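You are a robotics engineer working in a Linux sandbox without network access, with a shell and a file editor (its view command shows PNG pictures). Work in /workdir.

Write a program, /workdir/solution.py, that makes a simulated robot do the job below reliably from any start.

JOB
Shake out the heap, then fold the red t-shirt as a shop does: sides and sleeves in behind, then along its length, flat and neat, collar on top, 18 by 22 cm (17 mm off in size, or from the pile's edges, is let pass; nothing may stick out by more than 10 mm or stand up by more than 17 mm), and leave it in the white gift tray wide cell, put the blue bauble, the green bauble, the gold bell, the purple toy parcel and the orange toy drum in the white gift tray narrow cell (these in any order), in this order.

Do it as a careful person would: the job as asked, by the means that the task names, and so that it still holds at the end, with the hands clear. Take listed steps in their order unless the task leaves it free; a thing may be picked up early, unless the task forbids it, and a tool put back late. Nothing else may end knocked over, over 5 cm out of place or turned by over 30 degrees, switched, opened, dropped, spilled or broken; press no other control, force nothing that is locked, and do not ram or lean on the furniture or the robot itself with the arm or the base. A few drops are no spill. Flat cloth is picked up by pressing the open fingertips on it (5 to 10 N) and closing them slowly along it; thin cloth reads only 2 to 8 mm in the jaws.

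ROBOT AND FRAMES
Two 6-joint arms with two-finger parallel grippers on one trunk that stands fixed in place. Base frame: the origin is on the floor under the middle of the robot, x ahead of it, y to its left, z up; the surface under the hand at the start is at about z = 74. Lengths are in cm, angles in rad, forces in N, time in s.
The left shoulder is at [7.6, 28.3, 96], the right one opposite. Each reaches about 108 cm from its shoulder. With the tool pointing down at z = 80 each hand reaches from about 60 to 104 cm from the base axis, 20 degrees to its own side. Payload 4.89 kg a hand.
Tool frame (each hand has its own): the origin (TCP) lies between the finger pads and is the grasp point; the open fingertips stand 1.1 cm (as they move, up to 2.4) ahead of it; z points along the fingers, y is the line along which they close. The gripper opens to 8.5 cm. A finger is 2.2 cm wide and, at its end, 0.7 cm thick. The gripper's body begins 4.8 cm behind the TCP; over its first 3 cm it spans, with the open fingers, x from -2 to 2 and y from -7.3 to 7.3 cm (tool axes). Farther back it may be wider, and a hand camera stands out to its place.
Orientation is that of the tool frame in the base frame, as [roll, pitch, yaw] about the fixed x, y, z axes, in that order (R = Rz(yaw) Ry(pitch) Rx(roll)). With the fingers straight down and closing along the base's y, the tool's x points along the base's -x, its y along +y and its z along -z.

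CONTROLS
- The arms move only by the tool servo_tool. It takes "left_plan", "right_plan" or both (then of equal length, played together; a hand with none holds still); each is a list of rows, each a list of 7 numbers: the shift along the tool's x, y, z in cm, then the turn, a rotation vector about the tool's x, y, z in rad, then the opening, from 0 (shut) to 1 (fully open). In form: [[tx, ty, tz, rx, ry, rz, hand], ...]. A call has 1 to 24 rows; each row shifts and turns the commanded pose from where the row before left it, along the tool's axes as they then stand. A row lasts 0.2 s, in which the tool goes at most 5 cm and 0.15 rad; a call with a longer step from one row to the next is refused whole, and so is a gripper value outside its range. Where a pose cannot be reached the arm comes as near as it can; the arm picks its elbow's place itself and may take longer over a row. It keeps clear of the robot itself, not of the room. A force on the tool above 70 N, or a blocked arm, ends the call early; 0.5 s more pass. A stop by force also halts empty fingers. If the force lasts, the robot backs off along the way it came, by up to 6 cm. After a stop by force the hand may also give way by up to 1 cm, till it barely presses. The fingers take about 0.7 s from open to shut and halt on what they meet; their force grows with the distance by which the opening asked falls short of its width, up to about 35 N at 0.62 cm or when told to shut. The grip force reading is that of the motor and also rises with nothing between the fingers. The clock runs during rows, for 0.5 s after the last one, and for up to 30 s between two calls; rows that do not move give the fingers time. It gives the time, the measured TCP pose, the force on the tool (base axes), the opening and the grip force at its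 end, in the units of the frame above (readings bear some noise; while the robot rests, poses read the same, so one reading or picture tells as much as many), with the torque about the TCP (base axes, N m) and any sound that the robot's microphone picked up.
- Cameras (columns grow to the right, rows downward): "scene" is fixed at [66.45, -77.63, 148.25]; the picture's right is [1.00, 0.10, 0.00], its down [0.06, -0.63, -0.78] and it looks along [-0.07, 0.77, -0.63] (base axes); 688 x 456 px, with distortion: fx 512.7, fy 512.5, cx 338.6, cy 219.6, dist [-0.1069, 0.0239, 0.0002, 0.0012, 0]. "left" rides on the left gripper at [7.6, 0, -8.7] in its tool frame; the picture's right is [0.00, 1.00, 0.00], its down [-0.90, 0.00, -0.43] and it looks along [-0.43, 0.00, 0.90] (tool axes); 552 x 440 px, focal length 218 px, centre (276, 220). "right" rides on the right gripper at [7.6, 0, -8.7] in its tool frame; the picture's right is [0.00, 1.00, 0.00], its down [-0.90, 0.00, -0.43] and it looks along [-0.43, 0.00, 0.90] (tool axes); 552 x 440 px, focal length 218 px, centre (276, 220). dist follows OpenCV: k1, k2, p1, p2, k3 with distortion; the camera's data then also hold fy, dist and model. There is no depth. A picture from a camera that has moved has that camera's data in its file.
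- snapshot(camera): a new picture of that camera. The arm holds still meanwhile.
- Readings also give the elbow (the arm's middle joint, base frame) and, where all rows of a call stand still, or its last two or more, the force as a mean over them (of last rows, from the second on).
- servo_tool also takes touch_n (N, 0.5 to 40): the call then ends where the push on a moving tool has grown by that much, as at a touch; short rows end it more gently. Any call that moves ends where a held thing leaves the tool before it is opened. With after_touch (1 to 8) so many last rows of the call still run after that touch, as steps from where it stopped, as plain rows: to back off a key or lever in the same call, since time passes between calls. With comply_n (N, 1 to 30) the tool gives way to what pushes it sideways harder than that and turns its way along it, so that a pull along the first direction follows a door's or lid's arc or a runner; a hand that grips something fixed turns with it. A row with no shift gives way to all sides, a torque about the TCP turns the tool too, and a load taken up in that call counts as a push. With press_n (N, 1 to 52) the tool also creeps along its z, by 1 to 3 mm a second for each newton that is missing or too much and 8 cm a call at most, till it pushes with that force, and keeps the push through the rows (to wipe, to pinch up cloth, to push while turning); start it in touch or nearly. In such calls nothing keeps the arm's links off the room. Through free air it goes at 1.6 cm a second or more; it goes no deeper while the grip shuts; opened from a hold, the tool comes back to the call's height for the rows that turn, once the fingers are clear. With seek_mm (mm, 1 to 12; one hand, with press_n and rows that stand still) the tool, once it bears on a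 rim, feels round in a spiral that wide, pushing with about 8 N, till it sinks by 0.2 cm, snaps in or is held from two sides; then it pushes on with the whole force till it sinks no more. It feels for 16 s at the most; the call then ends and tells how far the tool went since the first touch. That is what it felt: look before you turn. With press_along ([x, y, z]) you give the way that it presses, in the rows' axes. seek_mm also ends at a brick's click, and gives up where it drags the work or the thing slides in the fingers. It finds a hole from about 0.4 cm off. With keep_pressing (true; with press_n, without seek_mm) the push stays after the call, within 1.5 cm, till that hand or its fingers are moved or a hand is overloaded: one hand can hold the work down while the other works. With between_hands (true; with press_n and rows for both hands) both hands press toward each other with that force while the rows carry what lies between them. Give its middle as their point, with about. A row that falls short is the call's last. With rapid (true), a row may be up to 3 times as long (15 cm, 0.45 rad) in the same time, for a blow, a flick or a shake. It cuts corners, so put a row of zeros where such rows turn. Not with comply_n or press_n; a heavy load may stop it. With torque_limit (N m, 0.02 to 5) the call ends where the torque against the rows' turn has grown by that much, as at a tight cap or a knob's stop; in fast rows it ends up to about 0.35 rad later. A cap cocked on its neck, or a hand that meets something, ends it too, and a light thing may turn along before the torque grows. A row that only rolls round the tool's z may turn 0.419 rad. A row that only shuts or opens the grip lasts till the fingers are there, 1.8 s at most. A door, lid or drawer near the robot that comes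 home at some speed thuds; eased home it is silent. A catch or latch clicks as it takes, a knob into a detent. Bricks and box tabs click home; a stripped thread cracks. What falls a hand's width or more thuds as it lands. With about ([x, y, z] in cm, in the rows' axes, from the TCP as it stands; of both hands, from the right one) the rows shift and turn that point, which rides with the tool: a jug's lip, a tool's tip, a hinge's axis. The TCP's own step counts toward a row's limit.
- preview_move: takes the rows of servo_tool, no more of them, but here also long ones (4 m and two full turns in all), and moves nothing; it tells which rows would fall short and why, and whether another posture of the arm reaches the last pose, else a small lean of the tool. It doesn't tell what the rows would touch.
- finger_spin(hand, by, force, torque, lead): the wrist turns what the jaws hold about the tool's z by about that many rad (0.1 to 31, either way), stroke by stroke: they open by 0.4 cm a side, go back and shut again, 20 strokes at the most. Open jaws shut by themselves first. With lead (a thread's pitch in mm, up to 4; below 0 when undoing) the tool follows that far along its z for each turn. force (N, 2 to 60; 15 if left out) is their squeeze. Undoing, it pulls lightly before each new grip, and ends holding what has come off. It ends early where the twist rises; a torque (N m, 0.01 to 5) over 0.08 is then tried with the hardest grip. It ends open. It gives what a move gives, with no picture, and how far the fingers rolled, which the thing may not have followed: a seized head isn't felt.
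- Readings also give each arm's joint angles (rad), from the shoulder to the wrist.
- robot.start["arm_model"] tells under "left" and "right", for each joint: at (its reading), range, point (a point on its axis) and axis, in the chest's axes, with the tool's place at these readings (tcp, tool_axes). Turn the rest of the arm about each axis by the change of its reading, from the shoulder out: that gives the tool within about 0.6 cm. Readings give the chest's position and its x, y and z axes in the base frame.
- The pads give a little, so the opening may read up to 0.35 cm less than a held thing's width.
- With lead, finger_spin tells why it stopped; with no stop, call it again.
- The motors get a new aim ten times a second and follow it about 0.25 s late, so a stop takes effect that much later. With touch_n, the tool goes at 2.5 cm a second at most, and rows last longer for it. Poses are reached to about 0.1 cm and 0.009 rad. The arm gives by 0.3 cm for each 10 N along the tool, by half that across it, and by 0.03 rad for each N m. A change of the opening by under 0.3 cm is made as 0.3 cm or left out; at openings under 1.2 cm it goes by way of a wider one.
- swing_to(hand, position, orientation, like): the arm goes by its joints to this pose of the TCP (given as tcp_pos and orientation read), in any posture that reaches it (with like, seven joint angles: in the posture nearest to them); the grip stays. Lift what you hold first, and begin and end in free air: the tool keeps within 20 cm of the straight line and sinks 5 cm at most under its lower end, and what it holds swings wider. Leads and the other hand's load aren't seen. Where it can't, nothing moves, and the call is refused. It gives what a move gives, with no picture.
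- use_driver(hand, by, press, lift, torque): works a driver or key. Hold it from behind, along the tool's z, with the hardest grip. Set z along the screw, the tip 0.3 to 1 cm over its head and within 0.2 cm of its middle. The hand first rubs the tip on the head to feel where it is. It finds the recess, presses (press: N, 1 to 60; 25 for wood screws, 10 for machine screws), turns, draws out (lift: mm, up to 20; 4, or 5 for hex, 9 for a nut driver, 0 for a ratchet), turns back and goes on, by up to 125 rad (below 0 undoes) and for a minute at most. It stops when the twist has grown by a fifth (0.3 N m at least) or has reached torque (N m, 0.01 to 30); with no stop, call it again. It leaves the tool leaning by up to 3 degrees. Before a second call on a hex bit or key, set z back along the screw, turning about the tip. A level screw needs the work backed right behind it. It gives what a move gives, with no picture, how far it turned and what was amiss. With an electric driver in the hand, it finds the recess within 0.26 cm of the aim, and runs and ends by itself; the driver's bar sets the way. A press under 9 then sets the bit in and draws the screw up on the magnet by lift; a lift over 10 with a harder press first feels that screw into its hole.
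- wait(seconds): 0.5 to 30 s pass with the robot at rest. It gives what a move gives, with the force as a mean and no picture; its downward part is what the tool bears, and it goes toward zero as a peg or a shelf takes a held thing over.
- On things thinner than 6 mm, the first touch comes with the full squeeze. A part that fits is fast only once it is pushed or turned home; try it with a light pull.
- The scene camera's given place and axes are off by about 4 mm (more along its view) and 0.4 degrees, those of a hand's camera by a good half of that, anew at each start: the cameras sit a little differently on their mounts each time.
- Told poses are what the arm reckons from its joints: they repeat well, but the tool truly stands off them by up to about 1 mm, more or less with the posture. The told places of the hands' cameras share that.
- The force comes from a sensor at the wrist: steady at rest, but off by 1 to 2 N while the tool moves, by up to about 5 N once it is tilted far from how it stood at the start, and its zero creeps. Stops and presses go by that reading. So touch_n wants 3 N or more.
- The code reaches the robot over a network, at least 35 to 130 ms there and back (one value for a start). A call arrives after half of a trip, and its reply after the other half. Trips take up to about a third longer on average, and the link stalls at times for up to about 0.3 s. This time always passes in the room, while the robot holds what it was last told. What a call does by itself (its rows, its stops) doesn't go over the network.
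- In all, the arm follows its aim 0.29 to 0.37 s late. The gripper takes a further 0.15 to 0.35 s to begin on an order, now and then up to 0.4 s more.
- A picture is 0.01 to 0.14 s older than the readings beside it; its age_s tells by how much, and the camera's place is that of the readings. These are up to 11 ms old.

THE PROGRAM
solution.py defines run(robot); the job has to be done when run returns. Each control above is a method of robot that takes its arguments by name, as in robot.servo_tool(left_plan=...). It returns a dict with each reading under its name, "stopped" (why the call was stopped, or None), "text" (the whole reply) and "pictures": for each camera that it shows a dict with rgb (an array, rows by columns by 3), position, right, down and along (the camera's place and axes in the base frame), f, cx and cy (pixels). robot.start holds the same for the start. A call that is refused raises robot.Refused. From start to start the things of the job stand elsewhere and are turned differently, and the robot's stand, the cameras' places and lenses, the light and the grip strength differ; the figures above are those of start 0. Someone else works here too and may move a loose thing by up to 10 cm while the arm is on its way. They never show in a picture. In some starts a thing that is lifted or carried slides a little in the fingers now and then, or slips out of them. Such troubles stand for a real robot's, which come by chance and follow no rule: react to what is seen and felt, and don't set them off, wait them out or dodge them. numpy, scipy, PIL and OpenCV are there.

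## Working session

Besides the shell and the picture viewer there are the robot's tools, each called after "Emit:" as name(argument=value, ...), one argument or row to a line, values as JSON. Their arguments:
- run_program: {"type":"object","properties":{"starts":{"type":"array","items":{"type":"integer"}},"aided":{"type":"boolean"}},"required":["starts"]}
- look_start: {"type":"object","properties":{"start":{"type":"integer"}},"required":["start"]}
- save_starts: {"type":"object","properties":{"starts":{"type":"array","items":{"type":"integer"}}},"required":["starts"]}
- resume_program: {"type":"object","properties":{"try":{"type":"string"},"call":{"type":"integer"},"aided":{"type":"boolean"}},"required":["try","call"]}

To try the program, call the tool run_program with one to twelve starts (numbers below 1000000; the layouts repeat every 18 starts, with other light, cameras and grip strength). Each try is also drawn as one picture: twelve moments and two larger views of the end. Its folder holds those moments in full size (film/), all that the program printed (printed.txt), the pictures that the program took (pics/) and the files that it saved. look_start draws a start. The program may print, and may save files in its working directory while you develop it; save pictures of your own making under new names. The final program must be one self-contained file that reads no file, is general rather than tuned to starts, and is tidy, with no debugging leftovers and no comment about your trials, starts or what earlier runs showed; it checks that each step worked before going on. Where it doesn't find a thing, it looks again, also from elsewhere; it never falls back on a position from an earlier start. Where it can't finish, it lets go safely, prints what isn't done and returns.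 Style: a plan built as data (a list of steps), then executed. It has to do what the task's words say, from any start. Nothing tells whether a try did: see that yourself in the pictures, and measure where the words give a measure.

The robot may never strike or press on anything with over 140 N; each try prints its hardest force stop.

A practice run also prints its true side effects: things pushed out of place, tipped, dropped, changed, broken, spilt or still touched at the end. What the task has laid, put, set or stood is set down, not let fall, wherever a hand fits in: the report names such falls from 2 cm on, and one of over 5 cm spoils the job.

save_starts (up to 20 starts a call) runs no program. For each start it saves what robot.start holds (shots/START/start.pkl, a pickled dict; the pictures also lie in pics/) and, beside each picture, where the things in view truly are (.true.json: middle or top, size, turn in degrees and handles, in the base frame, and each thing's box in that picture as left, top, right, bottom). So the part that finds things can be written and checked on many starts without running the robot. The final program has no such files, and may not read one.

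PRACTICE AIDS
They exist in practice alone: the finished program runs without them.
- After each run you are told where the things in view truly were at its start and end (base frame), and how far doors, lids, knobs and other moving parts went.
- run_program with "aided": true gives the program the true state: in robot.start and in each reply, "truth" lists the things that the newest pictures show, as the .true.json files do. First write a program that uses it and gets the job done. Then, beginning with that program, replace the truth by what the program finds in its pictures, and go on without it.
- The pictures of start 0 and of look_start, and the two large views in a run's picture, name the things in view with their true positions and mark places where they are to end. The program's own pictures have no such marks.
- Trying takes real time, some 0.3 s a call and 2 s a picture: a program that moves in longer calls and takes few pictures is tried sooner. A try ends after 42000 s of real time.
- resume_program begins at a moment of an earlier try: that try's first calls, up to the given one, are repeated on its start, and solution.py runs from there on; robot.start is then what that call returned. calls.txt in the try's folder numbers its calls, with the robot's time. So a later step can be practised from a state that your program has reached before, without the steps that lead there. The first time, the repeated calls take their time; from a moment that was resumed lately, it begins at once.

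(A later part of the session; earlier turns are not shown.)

```bash
cd /workdir; ls; wc -l src/*; cat src/a_arms.py
```

```text
dev
pics
runs
shots
solution.py
src
start0
  181 src/a_arms.py
  247 src/b_see.py
  292 src/c_cloth.py
   13 src/dbg.py
   13 src/z_main.py
  746 total
"""Spread and fold the red t-shirt, lay it in the gift tray's wide cell, and fill the narrow cell.

Lengths are in cm, angles in rad, forces in N; places are in the base frame.
"""
import cv2
import numpy as np
from scipy import ndimage, optimize
from scipy.spatial.transform import Rotation
import time  #D
T0 = time.time()  #D
def log(*a):  #D
    with open("log.txt", "a") as f:  #D
        print(*[np.round(v, 2).tolist() if isinstance(v, (np.ndarray, float, np.floating)) else v for v in a], file=f)  #D

HANDS = ("left", "right")
TABLE = 74.0
JAW = 8.5                   # widest opening
FINGERTIP = 2.4             # how far the shut fingertips stand ahead of the TCP
EMPTY = 0.08                # shut jaws that read less than this hold nothing
ARM_BASE = {"left": np.array([6.0, 42.0, 96.0]), "right": np.array([6.0, -42.0, 96.0])}
ARM_SPAN = 80.0             # usable length of upper arm plus forearm
AHEAD, LEFT = np.array([1.0, 0.0]), np.array([0.0, 1.0])


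class Trouble(Exception):
    """A step did not work; the message says what was seen or felt."""


# ------------------------------------------------------------------ geometry

def unit(v):
    return np.asarray(v, float) / max(np.linalg.norm(v), 1e-9)


def normal(v):
    return np.array([-v[1], v[0]])


def heading(angle):
    return np.array([np.cos(angle), np.sin(angle)])


def bearing(v):
    return float(np.arctan2(v[1], v[0]))


def turn(vector):
    return Rotation.from_rotvec(vector).as_matrix()


def fingers_down(yaw=0.0, pitch=0.0):
    """Tool orientation. At yaw 0 the jaws close along y and the camera is on the robot's side;
    a positive pitch swings the fingertips away from the camera."""
    return turn([0, 0, yaw]) @ np.diag([-1.0, 1.0, -1.0]) @ turn([0, -pitch, 0])


def fingertip(axes):
    """From the TCP to the lowest edge of the fingertips."""
    return FINGERTIP * axes[:, 2] - 1.1 * np.clip(axes[2, 0] / 0.3, -1, 1) * axes[:, 0]


def tcp_over(spot, height, axes):
    """The TCP that brings the fingertips `height` above `spot` on the table."""
    return np.array([spot[0], spot[1], TABLE + height]) - fingertip(axes)


def span(hand, tcp, axes):
    """How far the arm has to stretch, from its shoulder to its first wrist joint."""
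    wrist = tcp - 24.2 * axes[:, 2] - ARM_BASE[hand]
    offset = np.arcsin(min(1.0, 13.4 / np.hypot(*wrist[:2])))
    out = heading(bearing(wrist) + np.sign(ARM_BASE[hand][1]) * offset)
    joint = wrist - 10.0 * unit(np.cross(axes[:, 2], [*normal(out), 0]))
    return float(np.hypot(joint[:2] @ out, joint[2]))


def within_reach(hand, spot, height, axes, hinge=None):
    """The pose over `spot`, leaning outward no more than the arm needs (about `hinge` if that will do)."""
    outward = unit(spot - ARM_BASE[hand][:2])
    first = outward if hinge is None else normal(hinge) * np.sign(normal(hinge) @ outward)
    most = min(1.3, 0.6 + 0.07 * height)
    best = None
    for share in np.linspace(0, 1, 5):
        way = unit(first * (1 - share) + outward * share)
        for lean in np.arange(0, most, 0.04):
            leaned = turn([way[1] * lean, -way[0] * lean, 0]) @ axes
            pose = tcp_over(spot, height, leaned), leaned
            needed = span(hand, *pose)
            if needed <= ARM_SPAN:
                return pose
            if best is None or needed < best[0]:
                best = needed, pose
    return best[1]


# ------------------------------------------------------------------ the arms

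class Arms:
    """Moves the hands along waypoints (tcp, axes, opening); what is left out or None stays as it is."""

    def __init__(self, robot):
        self.robot = robot
        self.reading = robot.start
        self.asked = {h: min(JAW, self.opening(h)) for h in HANDS}
        self.holding = set()

    def tcp(self, hand):
        return np.array(self.reading[hand + "_tcp_pos"], float)

    def axes(self, hand):
        return Rotation.from_euler("xyz", self.reading[hand + "_orientation"]).as_matrix()

    def spot(self, hand):
        return (self.tcp(hand) + fingertip(self.axes(hand)))[:2]

    def height(self, hand):
        return (self.tcp(hand) + fingertip(self.axes(hand)))[2] - TABLE

    def opening(self, hand):
        return self.reading[hand + "_opening"]

    def picture(self, camera):
        return self.robot.snapshot(camera=camera)["pictures"][camera]

    def say(self, tag):  #D
        r = self.reading  #D
        log("  ", tag, "t=%.0f/%.0f" % (r["clock"], time.time() - T0), *["%s%s F%s o=%.2f g=%.0f" % (h[0], np.round(r[h + "_tcp_pos"], 1).tolist(), np.round(r[h + "_contact_force"]).astype(int).tolist(), r[h + "_opening"], r[h + "_grip_force"]) for h in HANDS])  #D
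    def truth(self, name="red t-shirt"):  #D
        for t in self.robot.snapshot(camera="scene").get("truth", []) or []:  #D
            if t["name"] == name:  #D
                log("     TRUE", t["own_corners"], "neck", t["neck"], "top", t["top_z"], "open", t["lies_open"])  #D

    def send(self, rows, **options):
        """One call of the servo; raises Trouble on an overload or when something held is lost."""
        plans = {h + "_plan": [[*map(float, row[:6]), float(np.clip(row[6] / JAW, 0, 1))] for row in rows[h]]
                 for h in rows}
        self.reading = self.robot.servo_tool(**plans, **options)
        self.asked.update({h: rows[h][-1][6] for h in rows})
        if self.reading["stopped"] and "as much as was asked" not in self.reading["stopped"]: log("   STOP", self.reading["stopped"][:200])  #D
        lost = [h for h in self.holding if self.opening(h) < EMPTY]
        self.holding -= set(lost)
        if lost:
            raise Trouble(f"the {lost[0]} hand lost what it held")

    def track(self, ways, step, swing):
        """Cuts the hands' waypoints into equally many poses, each one row from the one before."""
        poses = {h: [(self.tcp(h), self.axes(h), self.asked[h])] for h in ways}
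        for goals in zip(*ways.values()):
            legs = {}
            for h, goal in zip(ways, goals):
                here = poses[h][-1]
                there = [old if new is None else new for old, new in zip(here, (*goal, None, None))]
                legs[h] = (here, np.asarray(there[0], float) - here[0],
                           Rotation.from_matrix(here[1].T @ there[1]).as_rotvec(), there[2] - here[2])
            count = max(max(np.linalg.norm(shift) / step, np.linalg.norm(twist) / swing, 1)
                        for _, shift, twist, _ in legs.values())
            for share in np.linspace(0, 1, int(np.ceil(count)) + 1)[1:]:
                for h, (here, shift, twist, widen) in legs.items():
                    poses[h].append((here[0] + shift * share, here[1] @ turn(twist * share), here[2] + widen * share))
        return poses

    def move(self, ways, step=4.6, swing=0.135, **options):
        """Runs the waypoints of one or both hands together. With touch_n it tells whether it touched."""
        poses = self.track(ways, step, swing)
        last = len(next(iter(poses.values()))) - 1
        for first in range(0, last, 24):
            end = min(first + 24, last)
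            rows = {h: [[*(a[1].T @ (b[0] - a[0])), *Rotation.from_matrix(a[1].T @ b[1]).as_rotvec(), b[2]]
                        for a, b in zip(poses[h][first:end], poses[h][first + 1:end + 1])] for h in poses}
            self.send(rows, **options)
            if "touch_n" in options and self.reading["stopped"]:
                return True
            for h in poses:
                miss = np.linalg.norm(self.tcp(h) - poses[h][end][0])
                if miss > 1.5:
                    log("   SHORT", h, self.tcp(h), poses[h][end][0], self.reading["text"][:400])  #D
                    raise Trouble(f"the {h} hand stopped {miss:.0f} cm short")
        return False

    def set_jaws(self, openings, **options):
        self.holding -= {h for h, width in openings.items() if width > self.opening(h)}
        self.send({h: [[0] * 6 + [width]] for h, width in openings.items()}, **options)
```

```bash
cd /workdir; cat src/b_see.py
```

```text
# ------------------------------------------------------------------ seeing

def pixel_of(picture, points):
    """Where points of the room lie in a hand camera's picture (column, row)."""
    ray = np.asarray(points, float) - picture["position"]
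    depth = np.maximum(ray @ picture["along"], 1e-3)
    return np.stack([picture["cx"] + picture["f"] * (ray @ picture["right"]) / depth,
                     picture["cy"] + picture["f"] * (ray @ picture["down"]) / depth], -1) - 0.5


def disc(radius):
    return cv2.getStructuringElement(cv2.MORPH_ELLIPSE, (2 * radius + 1, 2 * radius + 1))


def largest(mask):
    labels, count = ndimage.label(mask)
    return labels == 1 + np.argmax(np.bincount(labels.ravel())[1:]) if count else mask


class Chart:
    """A hand camera's picture redrawn as a plan of the table, at `height` above it."""

    def __init__(self, picture, centre, half, height=0.4, cell=0.2):
        self.cell = cell
        self.corner = np.asarray(centre, float) - half
        size = np.round(2 * np.asarray(half) / cell).astype(int)
        self.places = self.corner + cell * np.moveaxis(np.indices(size), 0, -1)
        column, row = np.moveaxis(pixel_of(picture, np.dstack([self.places, np.full(size, TABLE + height)])), -1, 0)
        rows, columns = picture["rgb"].shape[:2]
        past_fingers = (row < 0.565 * rows) | ((abs(column - columns / 2) < 0.1 * columns) & (row < 0.8 * rows))
        self.seen = (column > 0) & (column < columns - 1) & (row > 0) & past_fingers
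        self.rgb = cv2.remap(cv2.GaussianBlur(picture["rgb"].astype(np.float32), (0, 0), 0.7),
                             column.astype(np.float32), row.astype(np.float32), cv2.INTER_LINEAR)
        r, g, b = np.moveaxis(self.rgb / (self.rgb.sum(-1, keepdims=True) + 12), -1, 0)
        self.red = (r - g > 0.11) & (g - b < 0.05)
        self.green = (g - r > 0.055) & (g - b > -0.012)

    def opened(self, mask, radius):
        return cv2.morphologyEx(mask.astype(np.uint8), cv2.MORPH_OPEN, disc(round(radius / self.cell))) > 0

    def closed(self, mask, radius):
        return cv2.morphologyEx(mask.astype(np.uint8), cv2.MORPH_CLOSE, disc(round(radius / self.cell))) > 0

    def area(self, mask):
        return float(mask.sum()) * self.cell ** 2

    def read(self, layer, places):
        """The values of a layer of this chart at places on the table."""
        index = np.moveaxis((np.asarray(places) - self.corner) / self.cell, -1, 0)
        return ndimage.map_coordinates(layer.astype(np.float32), index, order=1)


class Mat:
    """The green mat: its middle, and the bounds of the part that nothing else stands on."""

    def __init__(self, chart):
        free = largest(chart.opened(ndimage.binary_fill_holes(chart.closed(chart.green | chart.red, 0.6)), 3.0))
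        if chart.area(free & chart.green) < 600:
            raise Trouble("no green mat in view")
        x, y = chart.places[free].T
        (self.near, end), (self.right, self.left) = np.percentile(x, [0.3, 99.7]), np.percentile(y, [0.3, 99.7])
        self.centre = np.array([self.near + end, self.right + self.left]) / 2
        lanes = abs(chart.places[0, :, 1] - self.centre[1] - 3) < 20
        self.far = float(np.percentile(np.where(free, chart.places[..., 0], 0).max(0)[lanes], 2))
        self.whole = bool(chart.seen[ndimage.binary_dilation(free, iterations=4)].mean() > 0.985)

    def covers(self, places):
        x, y = np.moveaxis(places, -1, 0)
        return (x > self.near + 0.5) & (x < self.far - 0.5) & (y > self.right + 0.5) & (y < self.left - 0.5)


class Shirt:
    """The shirt's outline in a chart, and whether its print shows."""

    def __init__(self, chart, mat):
        self.chart = chart
        red = chart.opened(chart.red, 0.4)
        if not red.any():
            raise Trouble("no red shirt in view")
        pale = chart.rgb[..., 1] > 1.9 * np.median(chart.rgb[largest(red)][:, 1])
        motif = chart.opened(pale & ~chart.green & mat.covers(chart.places), 0.4)
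        self.mask = ndimage.binary_fill_holes(largest(chart.closed(red | motif, 0.4)))
        if chart.area(self.mask) < 120:
            raise Trouble("no red shirt in view")
        self.face_up = chart.area(motif & self.mask) > 9
        self.motif = chart.area(motif & self.mask)  #D
        self.points = chart.places[self.mask]
        self.centre = self.points.mean(0)

    def tips(self):
        """The places that stick out most, best first, each with the way it points."""
        away = self.points - self.centre
        spread = np.linalg.norm(away, axis=1)
        found = []
        while spread.max() > 0 and len(found) < 4:
            best = np.argmax(spread)
            found.append((self.points[best], unit(away[best])))
            spread[away @ found[-1][1] > 0.75 * spread] = 0
        return found

    def purchase(self, near, outward, closing, width, radius=7.0):
        """The spot farthest `outward`, around `near`, at which both open fingertips stand on cloth."""
        around = self.points[np.linalg.norm(self.points - near, axis=1) < radius]
        feet = [closing * a * (width / 2 + 0.45) + normal(closing) * b for a in (-1, 0, 1) for b in (-0.8, 0, 0.8)]
        on_cloth = np.min([self.chart.read(self.mask, around + foot) for foot in feet], 0, initial=1) > 0.5
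        if not on_cloth.any():
            raise Trouble("no cloth to pinch where a corner should be")
        around = around[on_cloth]
        return around[np.argmax(around @ outward - 0.15 * np.linalg.norm(around - near, axis=1))]


# The flat shirt: across from its middle, and down from the tips of its collar.
HALF_OUTLINE = [(0, 1.3), (3, 0.9), (5, 0), (9, 2.0), (13.3, 4.5), (23.8, 9.2), (19.5, 18), (16, 16.5), (16, 42.2)]
OUTLINE = np.array(HALF_OUTLINE + [(-a, b) for a, b in HALF_OUTLINE[::-1]])
LENGTH, BODY_WIDTH = 42.2, 32.0
CORNERS = {"hem": ((16, 42.2), (0.7, 0.7)), "sleeves": ((23.8, 9.2), (0.97, -0.25))}    # place, way it points


class Drape:
    """The flat shirt with one crease along `line`, fitted to the outline of a shirt laid down by two hands."""

    FINE, ORIGIN = 0.25, np.array([-26.0, -2.0])

    def __init__(self, shirt, line, trail):
        self.shirt, self.line, self.trail = shirt, line, trail
        pattern = np.zeros((210, 190), np.uint8)
        cv2.fillPoly(pattern, [np.round((OUTLINE - self.ORIGIN) / self.FINE).astype(np.int32)[:, ::-1]], 1)
        self.pattern = cv2.GaussianBlur(pattern.astype(np.float32), (0, 0), 1.6)
        self.grid = np.moveaxis(np.mgrid[-36:37, -5:53], 0, -1).astype(float)
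        self.outline = cv2.GaussianBlur(shirt.mask.astype(np.float32), (0, 0), 2.0)
        target = self.seen(0.0, 0.0)
        along = (target * self.grid[..., 0]).sum() / target.sum()
        guesses = []
        for angle in np.arange(0, 2 * np.pi, np.pi / 24):
            depth = OUTLINE @ normal(heading(angle))
            for offset in np.arange(depth.min(), (depth.min() + depth.max()) / 2 + 1, 2.0):
                shift = (OUTLINE @ heading(angle)).mean()
                model = self.model(angle, offset, shift)
                shift += (model * self.grid[..., 0]).sum() / model.sum() - along
                guesses.append((self.overlap(self.model(angle, offset, shift), target), angle, offset, shift))
        fits = [optimize.minimize(self.misfit, start, method="Nelder-Mead", options=dict(
                    maxfev=220, initial_simplex=np.vstack([start, start + np.diag([0.08, 1.5, 1.5, 0.05, 1.2])])))
                for start in (np.array([*guess[1:], 0, 0]) for guess in sorted(guesses)[-6:])]
        best = min(fits, key=lambda fit: fit.fun)
        self.match, self.fit = 1 - best.fun, best.x
        self.flat = self.model(*best.x[:3]).sum() > 0.95 * self.pattern.sum() * self.FINE ** 2

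    def cloth_at(self, points):
        index = ((points - self.ORIGIN) / self.FINE).astype(np.float32)
        return cv2.remap(self.pattern, index[..., 1], index[..., 0], cv2.INTER_LINEAR)

    def model(self, angle, offset, shift):
        along, across = heading(angle), normal(heading(angle))
        foot, depth = (self.grid[..., :1] + shift) * along + offset * across, self.grid[..., 1:] * across
        both = np.maximum(self.cloth_at(foot + depth), self.cloth_at(foot - depth))
        return both * np.clip(self.grid[..., 1] + 0.5, 0, 1)

    def frame(self, skew, lag):
        trail = heading(bearing(self.trail) + skew)
        return self.line + lag * trail, np.array([normal(trail), trail])

    def seen(self, skew, lag):
        origin, axes = self.frame(skew, lag)
        return self.shirt.chart.read(self.outline, origin + self.grid @ axes)

    @staticmethod
    def overlap(a, b):
        return np.minimum(a, b).sum() / np.maximum(a, b).sum()

    def misfit(self, fit):
        astray = max(0, abs(fit[3]) - 0.2) + 0.05 * max(0, abs(fit[4]) - 3)
        return 1 - self.overlap(self.model(*fit[:3]), self.seen(*fit[3:])) + astray

    def place(self, point):
        """Where a point of the flat shirt lies on the table."""
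        angle, offset, shift = self.fit[:3]
        origin, axes = self.frame(*self.fit[3:])
        return origin + np.array([point @ heading(angle) - shift, abs(point @ normal(heading(angle)) - offset)]) @ axes

    def corners(self, kind):
        """Both hem corners or both sleeve tips as (place, way it points), or None if one is covered."""
        across, found = normal(heading(self.fit[0])), []
        for side in (1, -1):
            corner, way = np.array(CORNERS[kind]) * (side, 1)
            inner = corner - 2.5 * way
            depth = inner @ across - self.fit[1]
            if abs(depth) > 4 and self.cloth_at((inner - 2 * depth * across)[None, None])[0, 0] > 0.1:
                return None
            pointing = self.place(inner) - self.place(inner - 4 * way)
            found.append((self.place(inner) + 2.5 * unit(pointing), unit(pointing)))
        return found


class Lay:
    """The edges of a shirt that lies straight, measured across (u) and down (v) in its own frame."""

    STEP = 0.1

    def __init__(self, shirt, down):
        self.shirt, self.down = shirt, unit(down)
        self.measure()
        across = np.linspace(-7, 7, 57)
        shape = np.interp(abs(across), *np.array(HALF_OUTLINE[:5]).T)
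        middles = np.arange(-10, 10, self.STEP)
        gaps = np.array([self.top(middle + across) - shape for middle in middles])
        best = np.argmin(gaps.std(1))
        self.neck, self.collar, self.collar_error = middles[best], gaps[best].mean(), gaps[best].std()
        self.hem = float(np.median(self.bottom(self.side(1, 1) / 2 + self.side(-1, 1) / 2 + across)))
        self.length = self.hem - self.collar

    def measure(self):
        self.u = self.v = np.arange(-30, 30, self.STEP)
        places = self.place(self.u[:, None, None], self.v[None, :, None])
        cloth = self.shirt.chart.read(ndimage.gaussian_filter(self.shirt.mask * 1.0, 1.0), places) > 0.5
        self.sides = {-1: self.u[cloth.argmax(0)], 1: self.u[::-1][cloth[::-1].argmax(0)]}
        self.tops = np.where(cloth.any(1), self.v[cloth.argmax(1)], self.v[-1])
        self.bottoms = self.v[::-1][cloth[:, ::-1].argmax(1)]
        self.first, self.last = self.v[cloth.any(0)][[0, -1]]

    def straightened(self):
        """The same shirt, measured along the line from its neck to the middle of its hem."""
        middle = (self.side(1, 1) + self.side(-1, 1)) / 2
        return Lay(self.shirt, self.place(middle, self.hem - 5) - self.place(self.neck, self.collar))

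    def place(self, u, v):
        return self.shirt.centre + u * normal(self.down) + v * self.down

    def top(self, u):
        return np.interp(u, self.u, self.tops)

    def bottom(self, u):
        return np.interp(u, self.u, self.bottoms)

    def edge(self, side, start, end):
        """One side's edge between two shares of the length, counted from the collar."""
        share = (self.v - self.first) / (self.last - self.first)
        return self.sides[side][(share >= start) & (share <= end)]

    def side(self, side, share):
        """Where one side's edge runs at a share of the length."""
        share = np.clip(share, 0.15, 0.88)
        return float(np.median(self.edge(side, share - 0.07, share + 0.07)))

    def width(self, share):
        return self.side(1, share) - self.side(-1, share)
```

```bash
cd /workdir; cat src/c_cloth.py; cat src/z_main.py; cat src/dbg.py; cat dev/build.sh; cat dev/lg.sh
```

```text
# ------------------------------------------------------------------ the job

STRIP_WIDTH = 17.4          # the side folds give a little when the strip is lifted
FOLD_BULGE = 0.65           # a side fold ends this far outside the line on which it was pinched
TOP_HALF = 20.4             # from the collar's tips to the line on which the strip is picked up
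# A side fold as (inward from the fold line, height): up until the flap hangs, then out so that it trails.
SHOULDER_PATH = [(3, 5), (8, 10.5), (13.5, 14.5), (14, 13), (10.5, 9.5), (10, 6.8), (5.5, 5.2), (2.5, 3), (0, 0.7)]
HEM_PATH = [(2, 4), (6, 8), (10, 11), (11, 10), (11, 8.5), (10, 6.5), (5.5, 5.2), (2.5, 3), (0, 0.7)]


class Job:
    """The steps of the plan. Each one checks its own result and raises Trouble if that is not right."""

    def __init__(self, robot):
        self.arms = Arms(robot)
        self.mat = None
        self.grasp = {}             # each hand's orientation when it took hold
        self.down = None            # from collar to hem, once the shirt lies flat

    # ---- looking

    def rest_pose(self, hand):
        spot = self.mat.centre + ((-6, 44) if hand == "left" else (-2, -6))
        return (*spot, 106), fingers_down(), JAW

    def view_from(self, hand, tcp, axes):
        """Takes a picture from this pose, with the other hand out of the way unless it is busy."""
        goals = {h: (tcp, axes, JAW) if h == hand else self.rest_pose(h) for h in HANDS if h not in self.arms.holding}
        self.arms.move({h: [self.raised(h), goal] for h, goal in goals.items()})
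        return self.arms.picture(hand)

    def raised(self, hand):
        """The hand's pose, lifted clear of the things on the table."""
        arms = self.arms
        return within_reach(hand, arms.spot(hand), max(arms.height(hand), 9.0), arms.axes(hand))

    def find_mat(self):
        """Looks over the right half of the table, and again from over the mat if it was not all in view."""
        spots = [np.array(spot, float) for spot in ((62, -30), (55, -10), (55, -50), (55, 10))]
        for _ in range(6):
            spot = spots.pop(0)
            self.arms.move({"right": [((*spot, 122), fingers_down(0, -0.2), JAW)],
                            "left": [((58, spot[1] + 50, 112), fingers_down(0, -0.2), JAW)]})
            self.arms.picture("left")  #D
            try:
                self.mat = Mat(Chart(self.arms.picture("right"), spot, (45, 60), height=0))
            except Trouble:
                spots.append(spot)
                continue
            log("mat", self.mat.near, self.mat.far, self.mat.right, self.mat.left, self.mat.whole)  #D
            if self.mat.whole or np.linalg.norm(self.mat.centre + (6, 0) - spot) < 4:
                return
            spots.insert(0, self.mat.centre + (6, 0))
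        raise Trouble("the green mat was not found")

    def see_shirt(self, shift=(0, 0)):
        middle = np.array([self.mat.near + 24, self.mat.centre[1]]) + shift
        picture = self.view_from("right", (*(middle + (7, 0)), 117), fingers_down(0, -0.22))
        self.arms.truth()  #D
        return Shirt(Chart(picture, middle, (34, 42)), self.mat)

    # ---- handling cloth

    def pinch(self, spots, width=2.5, force=6.0, depth=0.4):
        """Presses the open fingertips on the cloth and closes them; spots: hand -> (spot, closing, inward)."""
        arms = self.arms
        for attempt in range(3):
            poses = {}
            for hand, (spot, closing, inward) in spots.items():
                if hand not in arms.holding:
                    usual = -0.6 if hand == "left" else 0.6
                    yaw = usual + (bearing(closing) - usual) % np.pi - np.pi / 2
                    spot = spot + 0.8 * attempt * inward
                    poses[hand] = spot, within_reach(hand, spot, 6, fingers_down(yaw), closing)[1]
            arms.move({h: [(tcp_over(spot, 3 if attempt else 6, axes), axes, width), (tcp_over(spot, depth + 0.5, axes),)]
                       for h, (spot, axes) in poses.items()})
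            arms.move({h: [(tcp_over(spot, -1.2, axes),)] for h, (spot, axes) in poses.items()}, step=0.5, touch_n=4)
            arms.set_jaws({h: 0 for h in poses}, press_n=force + attempt)
            arms.say("pinch")  #D
            for hand, (_, axes) in poses.items():
                self.grasp[hand] = axes
                if arms.opening(hand) > EMPTY:
                    arms.holding.add(hand)
            if arms.holding >= set(spots):
                return
        raise Trouble("the fingers closed without cloth")

    def carry(self, paths, step=4.3, **options):
        """Takes the fingertips along paths of (spot, height), leaning the hands where their reach needs it."""
        arms = self.arms
        points = {h: np.array([[*spot, height] for spot, height in [(arms.spot(h), arms.height(h)), *path]])
                  for h, path in paths.items()}
        counts = np.ceil(np.max([np.linalg.norm(np.diff(p, axis=0), axis=1) for p in points.values()], 0) / step + 1e-6)
        shares = np.concatenate([leg + np.arange(1, n + 1) / n for leg, n in enumerate(counts)])
        points = {h: np.array([np.interp(shares, np.arange(len(p)), c) for c in p.T]).T for h, p in points.items()}
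        hinges = [None] * len(shares) if len(paths) == 1 else map(unit, (points["left"] - points["right"])[:, :2])
        ways = {h: [] for h in paths}
        for i, hinge in enumerate(hinges):
            for h in paths:
                ways[h].append(within_reach(h, points[h][i, :2], points[h][i, 2], self.grasp[h], hinge))
        return arms.move(ways, step=4.9, **options)

    def carry_level(self, path, apart, **options):
        """Carries with the hands side by side, `apart` from each other; the path is that of their middle."""
        self.carry({h: [(np.asarray(spot) + side * apart / 2 * LEFT, height) for spot, height in path]
                    for h, side in zip(HANDS, (1, -1))}, **options)

    def apart(self):
        return float(np.linalg.norm(self.arms.spot("left") - self.arms.spot("right")))

    def shake(self, stroke=7.0):
        rows = {h: [[*(self.arms.axes(h).T @ (0, 0, way * stroke)), 0, 0, 0, 0] for way in (-1, 1) * 3] + [[0] * 7]
                for h in self.arms.holding}
        self.arms.send(rows, rapid=True)

    def tighten(self, most):
        """Moves the hands apart until the cloth between them is taut."""
        arms = self.arms
        out = {h: np.array([0, side, 0.0]) for h, side in zip(HANDS, (1, -1))}
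        arms.move({h: [(arms.tcp(h) + out[h] * most / 2,)] for h in HANDS}, step=0.5, touch_n=3.5)
        arms.say("taut")  #D
        return self.apart() - 0.8

    def release(self, width=3.0):
        self.arms.set_jaws({h: width for h in self.arms.holding})

    def let_go(self):
        """Sets down on the mat whatever cloth is still held, and opens the hands."""
        arms = self.arms
        for _ in range(2):
            try:
                if arms.holding:
                    middle = np.mean([arms.spot(h) for h in arms.holding], 0)
                    goal = np.array([self.mat.near + 18, self.mat.centre[1] + 6])
                    if np.linalg.norm(goal - middle) > 12:
                        self.carry({h: [(arms.spot(h), 48), (arms.spot(h) - middle + goal, 48)] for h in arms.holding})
                    self.carry({h: [(arms.spot(h), 4)] for h in arms.holding})
                break
            except Trouble:
                continue
        arms.set_jaws({h: max(3.0, arms.opening(h)) for h in HANDS})
        arms.holding.clear()

    # ---- shaking out and spreading

    def shake_out(self, choice):
        """Hangs the shirt from one tip and shakes it, then gives the end that hung lowest to the other hand."""
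        mat, shirt = self.mat, self.see_shirt()
        tips = shirt.tips()
        tip, way = tips[choice % len(tips)]
        self.pinch({"right": (shirt.purchase(tip, way, normal(way), 2.5), normal(way), -way)}, width=3.0)
        lane = mat.near + 18
        self.carry({"right": [(self.arms.spot("right"), 14), ((lane, mat.centre[1] + 8), 45), ((lane, mat.left - 8), 58)]})
        self.shake()
        self.arms.truth()  #D
        self.carry({"right": [((lane, mat.left - 9), 52), ((lane, mat.right + 3), 9)]})
        picture = self.view_from("left", (lane, mat.left - 5, 104), fingers_down(-np.pi / 2, 0.2))
        shirt = Shirt(Chart(picture, (lane, mat.left - 16), (24, 24)), mat)
        self.arms.truth()  #D
        tip = shirt.points[np.argmax(np.linalg.norm(shirt.points - self.arms.spot("right"), axis=1))]
        way = unit(tip - shirt.points[np.linalg.norm(shirt.points - tip, axis=1) < 5].mean(0))
        log("end", tip, way)  #D
        self.pinch({"left": (shirt.purchase(tip, way, normal(way), 2.2), normal(way), -way)}, width=3.0)

    def take_corners(self, drape, kind):
        """Pinches both hem corners or both sleeve tips; returns the side of the hands on which the shirt lies."""
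        corners = sorted(drape.corners(kind), key=lambda corner: corner[0] @ (0.5, -1))
        along = unit(corners[0][0] - corners[1][0])
        spots = {}
        for hand, (near, way) in zip(HANDS, corners):
            closing = normal(along) if kind == "hem" else normal(way)
            spots[hand] = drape.shirt.purchase(near, way, closing, 2.5), closing, -way
        self.pinch(spots)
        for hand in HANDS:
            self.grasp[hand] = turn([0, 0, np.pi / 2 - bearing(along)]) @ self.grasp[hand]
        return np.sign((drape.shirt.centre - corners[0][0]) @ -normal(along))

    def lay_out(self, trail):
        """Stretches the shirt between both hands, shakes it, and draws it over the mat so that it trails flat."""
        arms, mat = self.arms, self.mat
        apart = min(self.apart(), 48) - 1.5
        middle = np.array([mat.near + (10 if trail < 0 else 26), mat.centre[1]])
        self.carry({h: [(arms.spot(h) + 0.08 * (middle - arms.spot(h)), 12), (middle + side * apart / 2 * LEFT, 44)]
                    for h, side in zip(HANDS, (1, -1))})
        self.shake()
        apart = self.tighten(54 - apart)
        hang = 39.5 if apart < 38 else 31.0
        spare = min(3.0, (mat.far - mat.near - LENGTH) / 2 - 0.3)
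        low = mat.near + spare + (0 if spare > -0.5 else spare + 0.5)
        end = low + 2 if trail > 0 else low + hang + 0.9
        start = min(end + trail * (hang + 2), mat.far - 1.5)
        lane = min(mat.centre[1] + 3, mat.left - 5 - apart / 2)
        self.carry_level([((start, lane), hang + 7), ((start, lane), hang + 3), ((start - trail, lane), hang + 0.5),
                          ((start - 4.5 * trail, lane), hang - 2.3), ((end + 3 * trail, lane), 3.5), ((end, lane), 0.9)], apart)
        arms.say("laid")  #D
        self.release()
        drape = Drape(self.see_shirt(), np.array([end - 1.5 * trail, lane]), trail * AHEAD)
        log("drape apart", apart, "match", drape.match, drape.fit, "flat", drape.flat, "motif", drape.shirt.motif, [k for k in CORNERS if drape.corners(k)])  #D
        DEBUG(drape)  #D
        return drape

    def lies_ready(self, drape):
        if not (drape.flat and drape.match > 0.87 and drape.shirt.face_up):
            return False
        lay = Lay(drape.shirt, drape.place(np.array([0, LENGTH])) - drape.place(np.zeros(2))).straightened()
        log("lay len", lay.length, "collar err", lay.collar_error, "widths", lay.width(0.55), lay.width(0.9), "down", lay.down, "neck off", lay.neck - (lay.side(1, 0.7) + lay.side(-1, 0.7)) / 2)  #D
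        self.down, self.lay = lay.down, lay
        return (abs(lay.down[0]) > 0.97 and lay.length > LENGTH - 1.3 and lay.collar_error < 0.45
                and min(lay.width(0.55), lay.width(0.9)) > BODY_WIDTH - 2.8)

    def spread(self):
        """Shakes the heap out and lays it down, by better corners each time, until it lies flat and face up."""
        drape, taken, heaps = None, [], 0
        for _ in range(16):
            try:
                kind = None
                if drape and drape.match > 0.84 and len(taken) < 6:
                    turn_over = not drape.shirt.face_up and taken[-1:] != ["turned"]
                    order = ("sleeves", "hem") if turn_over else ("hem", "sleeves")
                    kind = next((k for k in order if drape.corners(k)), None)
                log("round", kind, taken)  #D
                if kind:
                    turn_over = turn_over and kind == "sleeves" and bool(drape.corners("hem"))
                    trail = self.take_corners(drape, kind) * (-1 if turn_over else 1)
                    taken.append("turned" if turn_over else kind)
                else:
                    heaps, taken, trail = heaps + 1, [], -1
                    self.shake_out(choice=(heaps - 1) // 2)
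                drape = self.lay_out(trail)
                if self.lies_ready(drape):
                    return
            except Trouble as trouble:
                print("Spreading again:", trouble)
                log("TROUBLE", trouble)  #D
                self.let_go()
                drape = None
        raise Trouble("the shirt would not lie flat")

    # ---- folding

    def fold_side(self, name):
        """Lifts the shirt along one fold line and lays it back so that the side and sleeve trail under it."""
        lay, mat, first = self.lay, self.mat, name == "left"
        side = np.sign(normal(lay.down)[1]) * (1 if first else -1)
        out = side * normal(lay.down)
        if first:
            half = STRIP_WIDTH / 2 - FOLD_BULGE
            shoulder, hem = lay.neck + side * half, (lay.side(1, 1) + lay.side(-1, 1)) / 2 + side * half
        else:
            shoulder, hem = (lay.side(-side, share) + side * (STRIP_WIDTH - FOLD_BULGE) for share in (0, 1))
        ends = [(lay.place(shoulder, lay.top(shoulder) + 2.0), SHOULDER_PATH, lay.down),
                (lay.place(hem, lay.bottom(hem) - 2.2), HEM_PATH, -lay.down)]
        ends = dict(zip(HANDS, sorted(ends, key=lambda end: end[0][0])))
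        line = ends["left"][0][1]
        drag = max(3.0, min(-16.0, mat.left - 5) - line) if first else 0.0
        before = max(0.0, drag - 4)
        self.pinch({h: (spot, out, inward) for h, (spot, _, inward) in ends.items()}, width=3.0)
        paths = {}
        for hand, (_, path, _) in ends.items():
            spot = self.arms.spot(hand)
            paths[hand] = [(spot + before * out, 2.0)] + [(spot + (before - d) * out, h) for d, h in path]
            if first:
                paths[hand][-1:] = [(spot + before * out, 1.6), (spot + drag * out, 0.7)]
        self.carry(paths, step=3.5)
        self.release()
        self.lay = lay = Lay(self.see_shirt(), lay.down)
        edge = lay.edge(side, 0.09, 0.96)
        log("fold", name, "edge range", np.ptp(edge), "widths", *[lay.width(s) for s in (0.1, 0.3, 0.5, 0.7, 0.9)], "neck to edge", side * (lay.side(side, 0) - lay.neck), "len", lay.length, lay.collar_error)  #D
        DEBUG(lay)  #D

    def fold_into_tray(self):
        """Picks the strip up at half its length and draws it into the wide cell, the hem half underneath."""
        arms, lay = self.arms, self.lay
        cell = self.mat.centre + (0.5, 50.2)  #D
        side = np.sign(normal(lay.down)[1])
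        spots = {h: (lay.place(lay.side(s, 0.5) - s * 2.0, lay.collar + TOP_HALF), lay.down, -s * normal(lay.down))
                 for h, s in zip(HANDS, (side, -side))}
        self.pinch(spots, width=4.0, force=8.0, depth=0.7)
        way = np.sign(lay.down[0])
        for hand in HANDS:
            self.grasp[hand] = turn([0, 0, -bearing(way * lay.down)]) @ self.grasp[hand]
        apart, middle = self.apart() + 0.2, (arms.spot("left") + arms.spot("right")) / 2
        self.carry_level([(middle, 14), (middle, 28), (cell - 9 * way * AHEAD, 28)], apart)
        arms.picture("left"); arms.truth()  #D
        self.carry_level([(cell + way * x * AHEAD, height) for x, height in
                          ((-9, 22.5), (-12, 22.2), (-11.5, 20.5), (-8, 17.8), (0, 11.5), (7.5, 5.5), (11, 2.0))], apart, step=3.0)
        arms.say("laid")  #D
        self.release(2.4)
        picture = self.view_from("left", (*(cell + (6, 0)), 100), fingers_down(0, -0.3))
        arms.truth()  #D


def run(robot):
    job = Job(robot)
    try:
        job.find_mat()
        job.spread()
        job.fold_side("left")
        job.fold_side("right")
        job.fold_into_tray()
    except Trouble as trouble:
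        log("END TROUBLE", trouble)
        print("trouble", trouble)

_N = [0]
def DEBUG(d):
    c = d.shirt.chart
    im = c.rgb[..., ::-1].astype(np.uint8).copy()
    cv2.drawContours(im, cv2.findContours(d.shirt.mask.astype(np.uint8), 0, 1)[0], -1, (255, 255, 0))
    if isinstance(d, Drape):
        P = np.array([d.place(a + (b - a) * t) for a, b in zip(OUTLINE, np.roll(OUTLINE, 1, 0)) for t in np.linspace(0, 1, 10)])
        for q in (P - c.corner) / c.cell:
            cv2.circle(im, (int(q[1]), int(q[0])), 1, (0, 255, 255), -1)
        cv2.putText(im, "%.2f" % d.match, (5, 60), 0, 0.8, (0, 255, 255), 2)
    _N[0] += 1
    cv2.imwrite("dbg_%02d.png" % _N[0], im[30:-30, 40:-40])
cd /workdir/src; cat a_arms.py b_see.py c_cloth.py $(ls d_*.py 2>/dev/null) dbg.py ${1:-z_main.py} > ../solution.py; python3 -c "import ast;ast.parse(open('/workdir/solution.py').read())"
cut -c1-${2:-200} /workdir/runs/$1/log.txt | grep -v "^stopped: stopped in row . (.* hand): the force on the tool changed" | sed -e "s/    truth {'top_z':/   top/; s/'own_corners'://; s/'lies_open'/open/; s/, /,/g"
```

```bash
cd /workdir; ls runs/018*; ls runs/018/* | head -80; cat dev/tools.py dev/ov.py dev/mont.py; cat dev/fake.py
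```

```text
runs/018_start0:
calls.txt
dbg_01.png
dbg_02.png
dbg_03.png
dbg_04.png
dbg_05.png
dbg_06.png
dbg_07.png
film
film.png
log.txt
pics
printed.txt
solution.py

runs/018_start1:
calls.txt
dbg_01.png
dbg_02.png
dbg_03.png
dbg_04.png
dbg_05.png
dbg_06.png
dbg_07.png
dbg_08.png
film
film.png
log.txt
pics
printed.txt
solution.py

runs/018_start10:
calls.txt
dbg_01.png
dbg_02.png
dbg_03.png
dbg_04.png
dbg_05.png
dbg_06.png
dbg_07.png
dbg_08.png
dbg_09.png
dbg_10.png
dbg_11.png
dbg_12.png
dbg_13.png
dbg_14.png
film
film.png
log.txt
pics
printed.txt
solution.py

runs/018_start11:
calls.txt
dbg_01.png
film
film.png
log.txt
pics
printed.txt
solution.py

runs/018_start12:
calls.txt
dbg_01.png
dbg_02.png
dbg_03.png
dbg_04.png
dbg_05.png
dbg_06.png
film
film.png
log.txt
pics
printed.txt
solution.py

runs/018_start13:
calls.txt
dbg_01.png
dbg_02.png
dbg_03.png
dbg_04.png
film
film.png
log.txt
pics
printed.txt
solution.py

runs/018_start14:
calls.txt
dbg_01.png
dbg_02.png
dbg_03.png
dbg_04.png
dbg_05.png
dbg_06.png
film
film.png
log.txt
pics
printed.txt
solution.py

runs/018_start15:
calls.txt
film
film.png
log.txt
pics
printed.txt
solution.py

runs/018_start17:
calls.txt
dbg_01.png
dbg_02.png
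dbg_03.png
dbg_04.png
dbg_05.png
dbg_06.png
dbg_07.png
dbg_08.png
dbg_09.png
dbg_10.png
dbg_11.png
dbg_12.png
film
film.png
log.txt
pics
printed.txt
solution.py

runs/018_start3:
calls.txt
dbg_01.png
dbg_02.png
dbg_03.png
dbg_04.png
dbg_05.png
dbg_06.png
dbg_07.png
film
film.png
log.txt
pics
printed.txt
solution.py

runs/018_start5:
calls.txt
dbg_01.png
dbg_02.png
dbg_03.png
dbg_04.png
dbg_05.png
dbg_06.png
dbg_07.png
film
film.png
log.txt
pics
printed.txt
solution.py

runs/018_start8:
calls.txt
dbg_01.png
dbg_02.png
dbg_03.png
dbg_04.png
dbg_05.png
dbg_06.png
dbg_07.png
dbg_08.png
dbg_09.png
film
film.png
log.txt
pics
printed.txt
solution.py
import json,cv2,numpy as np,glob,sys
from mont import mont
def load(f):
    c=json.load(open(f.replace('.png','.json')))
    c={k:(np.array(v) if isinstance(v,list) else v) for k,v in c.items()}
    c['rgb']=cv2.imread(f)[:,:,::-1].copy()
    return c
def project(c,P):
    d=np.asarray(P,float)-c['position']
    z=d@c['along']; x=d@c['right']/z; y=d@c['down']/z
    if 'dist' in c:
        k1,k2,p1,p2,k3=c['dist']; r=x*x+y*y; f=1+k1*r+k2*r*r+k3*r**3
        x,y=x*f+2*p1*x*y+p2*(r+2*x*x), y*f+p1*(r+2*y*y)+2*p2*x*y
    return np.stack([c['cx']+c['f']*x,c['cy']+c.get('fy',c['f'])*y],-1)
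def ortho(c,x0,x1,y0,y1,s=10,z=74.3,grid=True):
    X,Y=np.meshgrid(x0+np.arange(int((x1-x0)*s))/s,y0+np.arange(int((y1-y0)*s))/s,indexing='ij')
    uv=project(c,np.stack([X,Y,X*0+z],-1)).astype(np.float32)-0.5
    im=cv2.remap(c['rgb'][:,:,::-1].copy(),uv[...,0],uv[...,1],cv2.INTER_CUBIC)
    if grid:
        for x in range(int(np.ceil(x0/5))*5,int(x1),5):
            cv2.line(im,(0,int((x-x0)*s)),(8,int((x-x0)*s)),(0,255,255)); cv2.putText(im,str(x),(10,int((x-x0)*s)+4),0,0.35,(0,255,255))
            for y in range(int(np.ceil(y0/5))*5,int(y1),5): cv2.circle(im,(int((y-y0)*s),int((x-x0)*s)),1,(0,255,255),-1)
        for y in range(int(np.ceil(y0/5))*5,int(y1),5): cv2.putText(im,str(y),(int((y-y0)*s)-10,10),0,0.35,(0,255,255))
    return im
import sys,cv2
sys.path.insert(0,'/workdir/dev')
from tools import *
# usage: ov.py x0 x1 y0 y1 s z cols files...
x0,x1,y0,y1,s,z=map(float,sys.argv[1:7])
ims=[]
for f in sys.argv[8:]:
    im=ortho(load(f),x0,x1,y0,y1,s,z)
    cv2.putText(im,'/'.join(f.split('/')[-3:]).replace('/pics','').replace('.png',''),(30,im.shape[0]-6),0,0.45,(255,255,255),1)
    ims.append(im)
mont(ims,out='/workdir/pics/m.png',cols=int(sys.argv[7]))
import sys,cv2,numpy as np,os
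def mont(files,out='pics/m.png',cols=3,scale=1.0):
    ims=[]
    for f in files:
        im=cv2.imread(f) if isinstance(f,str) else f
        if scale!=1: im=cv2.resize(im,None,fx=scale,fy=scale,interpolation=cv2.INTER_AREA if scale<1 else cv2.INTER_CUBIC)
        if isinstance(f,str): im=cv2.putText(im.copy(),'/'.join(f.split('/')[-3:]).replace('/pics','').replace('.png',''),(4,14),0,0.45,(0,255,255),1)
        ims.append(im)
    H=max(i.shape[0] for i in ims);W=max(i.shape[1] for i in ims)
    cols=min(cols,len(ims)); rows=-(-len(ims)//cols)
    M=np.zeros((rows*H,cols*W,3),np.uint8)
    for k,i in enumerate(ims): M[k//cols*H:k//cols*H+i.shape[0],k%cols*W:k%cols*W+i.shape[1]]=i
    cv2.imwrite(out,M)
if __name__=='__main__':
    mont(sys.argv[3:],cols=int(sys.argv[1]),scale=float(sys.argv[2]))
"""dry run: ideal servo, pictures replayed from files; catches plain coding slips and reach problems"""
import sys,os,pickle
sys.path.insert(0,'/workdir/dev'); os.chdir('/tmp')
from tools import load
exec(open('/workdir/solution.py').read())
class Fake:
    def __init__(s,pics):
        s.start=pickle.load(open('/workdir/shots/0/start.pkl','rb')); s.r=dict(s.start); s.pics=pics; s.n=0
    def snapshot(s,camera):
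        if camera=='scene': return {}
        return {'pictures':{camera:load(s.pics(camera,s))}}
    def servo_tool(s,**k):
        r=s.r=dict(s.r); r['stopped']=None; s.n+=1
        for h in HANDS:
            rows=k.get(h+'_plan')
            if not rows: continue
            assert len(rows)<=24
            if 'touch_n' in k: rows=rows[:3]; r['stopped']='as much as was asked'
            p=np.array(r[h+'_tcp_pos'],float); R=Rotation.from_euler('xyz',r[h+'_orientation']).as_matrix()
            for w in rows:
                m=3 if k.get('rapid') else 1
                assert np.linalg.norm(w[:3])<=5*m and np.linalg.norm(w[3:6])<=.15*m,w
                p=p+R@w[:3]; R=R@turn(w[3:6])
                if span(h,p,R)>81.5: print('reach',s.n,h,p.round(1),span(h,p,R))
            r['clock']+=0.1*len(rows)
            r[h+'_tcp_pos']=p.tolist(); r[h+'_orientation']=Rotation.from_matrix(R).as_euler('xyz').tolist(); r[h+'_opening']=max(.3,rows[-1][6]*8.5)
        return r
R='/workdir/runs/'
seq=[R+'../shots/13/pics/000_right.png']*0+['/workdir/shots/0/pics/000_right.png',R+'008_start0/pics/020_right.png',R+'008_start4/pics/020_right.png',R+'006_start0/pics/043_right.png',R+'016_start0/pics/061_right.png',R+'016_start0/pics/075_right.png']
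it=iter(seq)
f=Fake(lambda cam,s: next(it) if cam=='right' else R+'008_start0/pics/020_right.png')
j=Job(f); j.mat=Mat(Chart(load(R+'006_start0/pics/043_right.png'),(58,-27),(40,50)))
open('log.txt','w')
j.shake_out(0); d=j.lay_out(1); t=j.take_corners(d,'hem'); d=j.lay_out(1); t=j.take_corners(d,'hem'); d=j.lay_out(-1); d.shirt.face_up=True; print(j.lies_ready(d)); j.fold_side('left'); j.fold_side('right'); j.fold_into_tray(); j.let_go()
print(open('log.txt').read()[-2500:])ls: cannot access 'runs/018/*': No such file or directory
```

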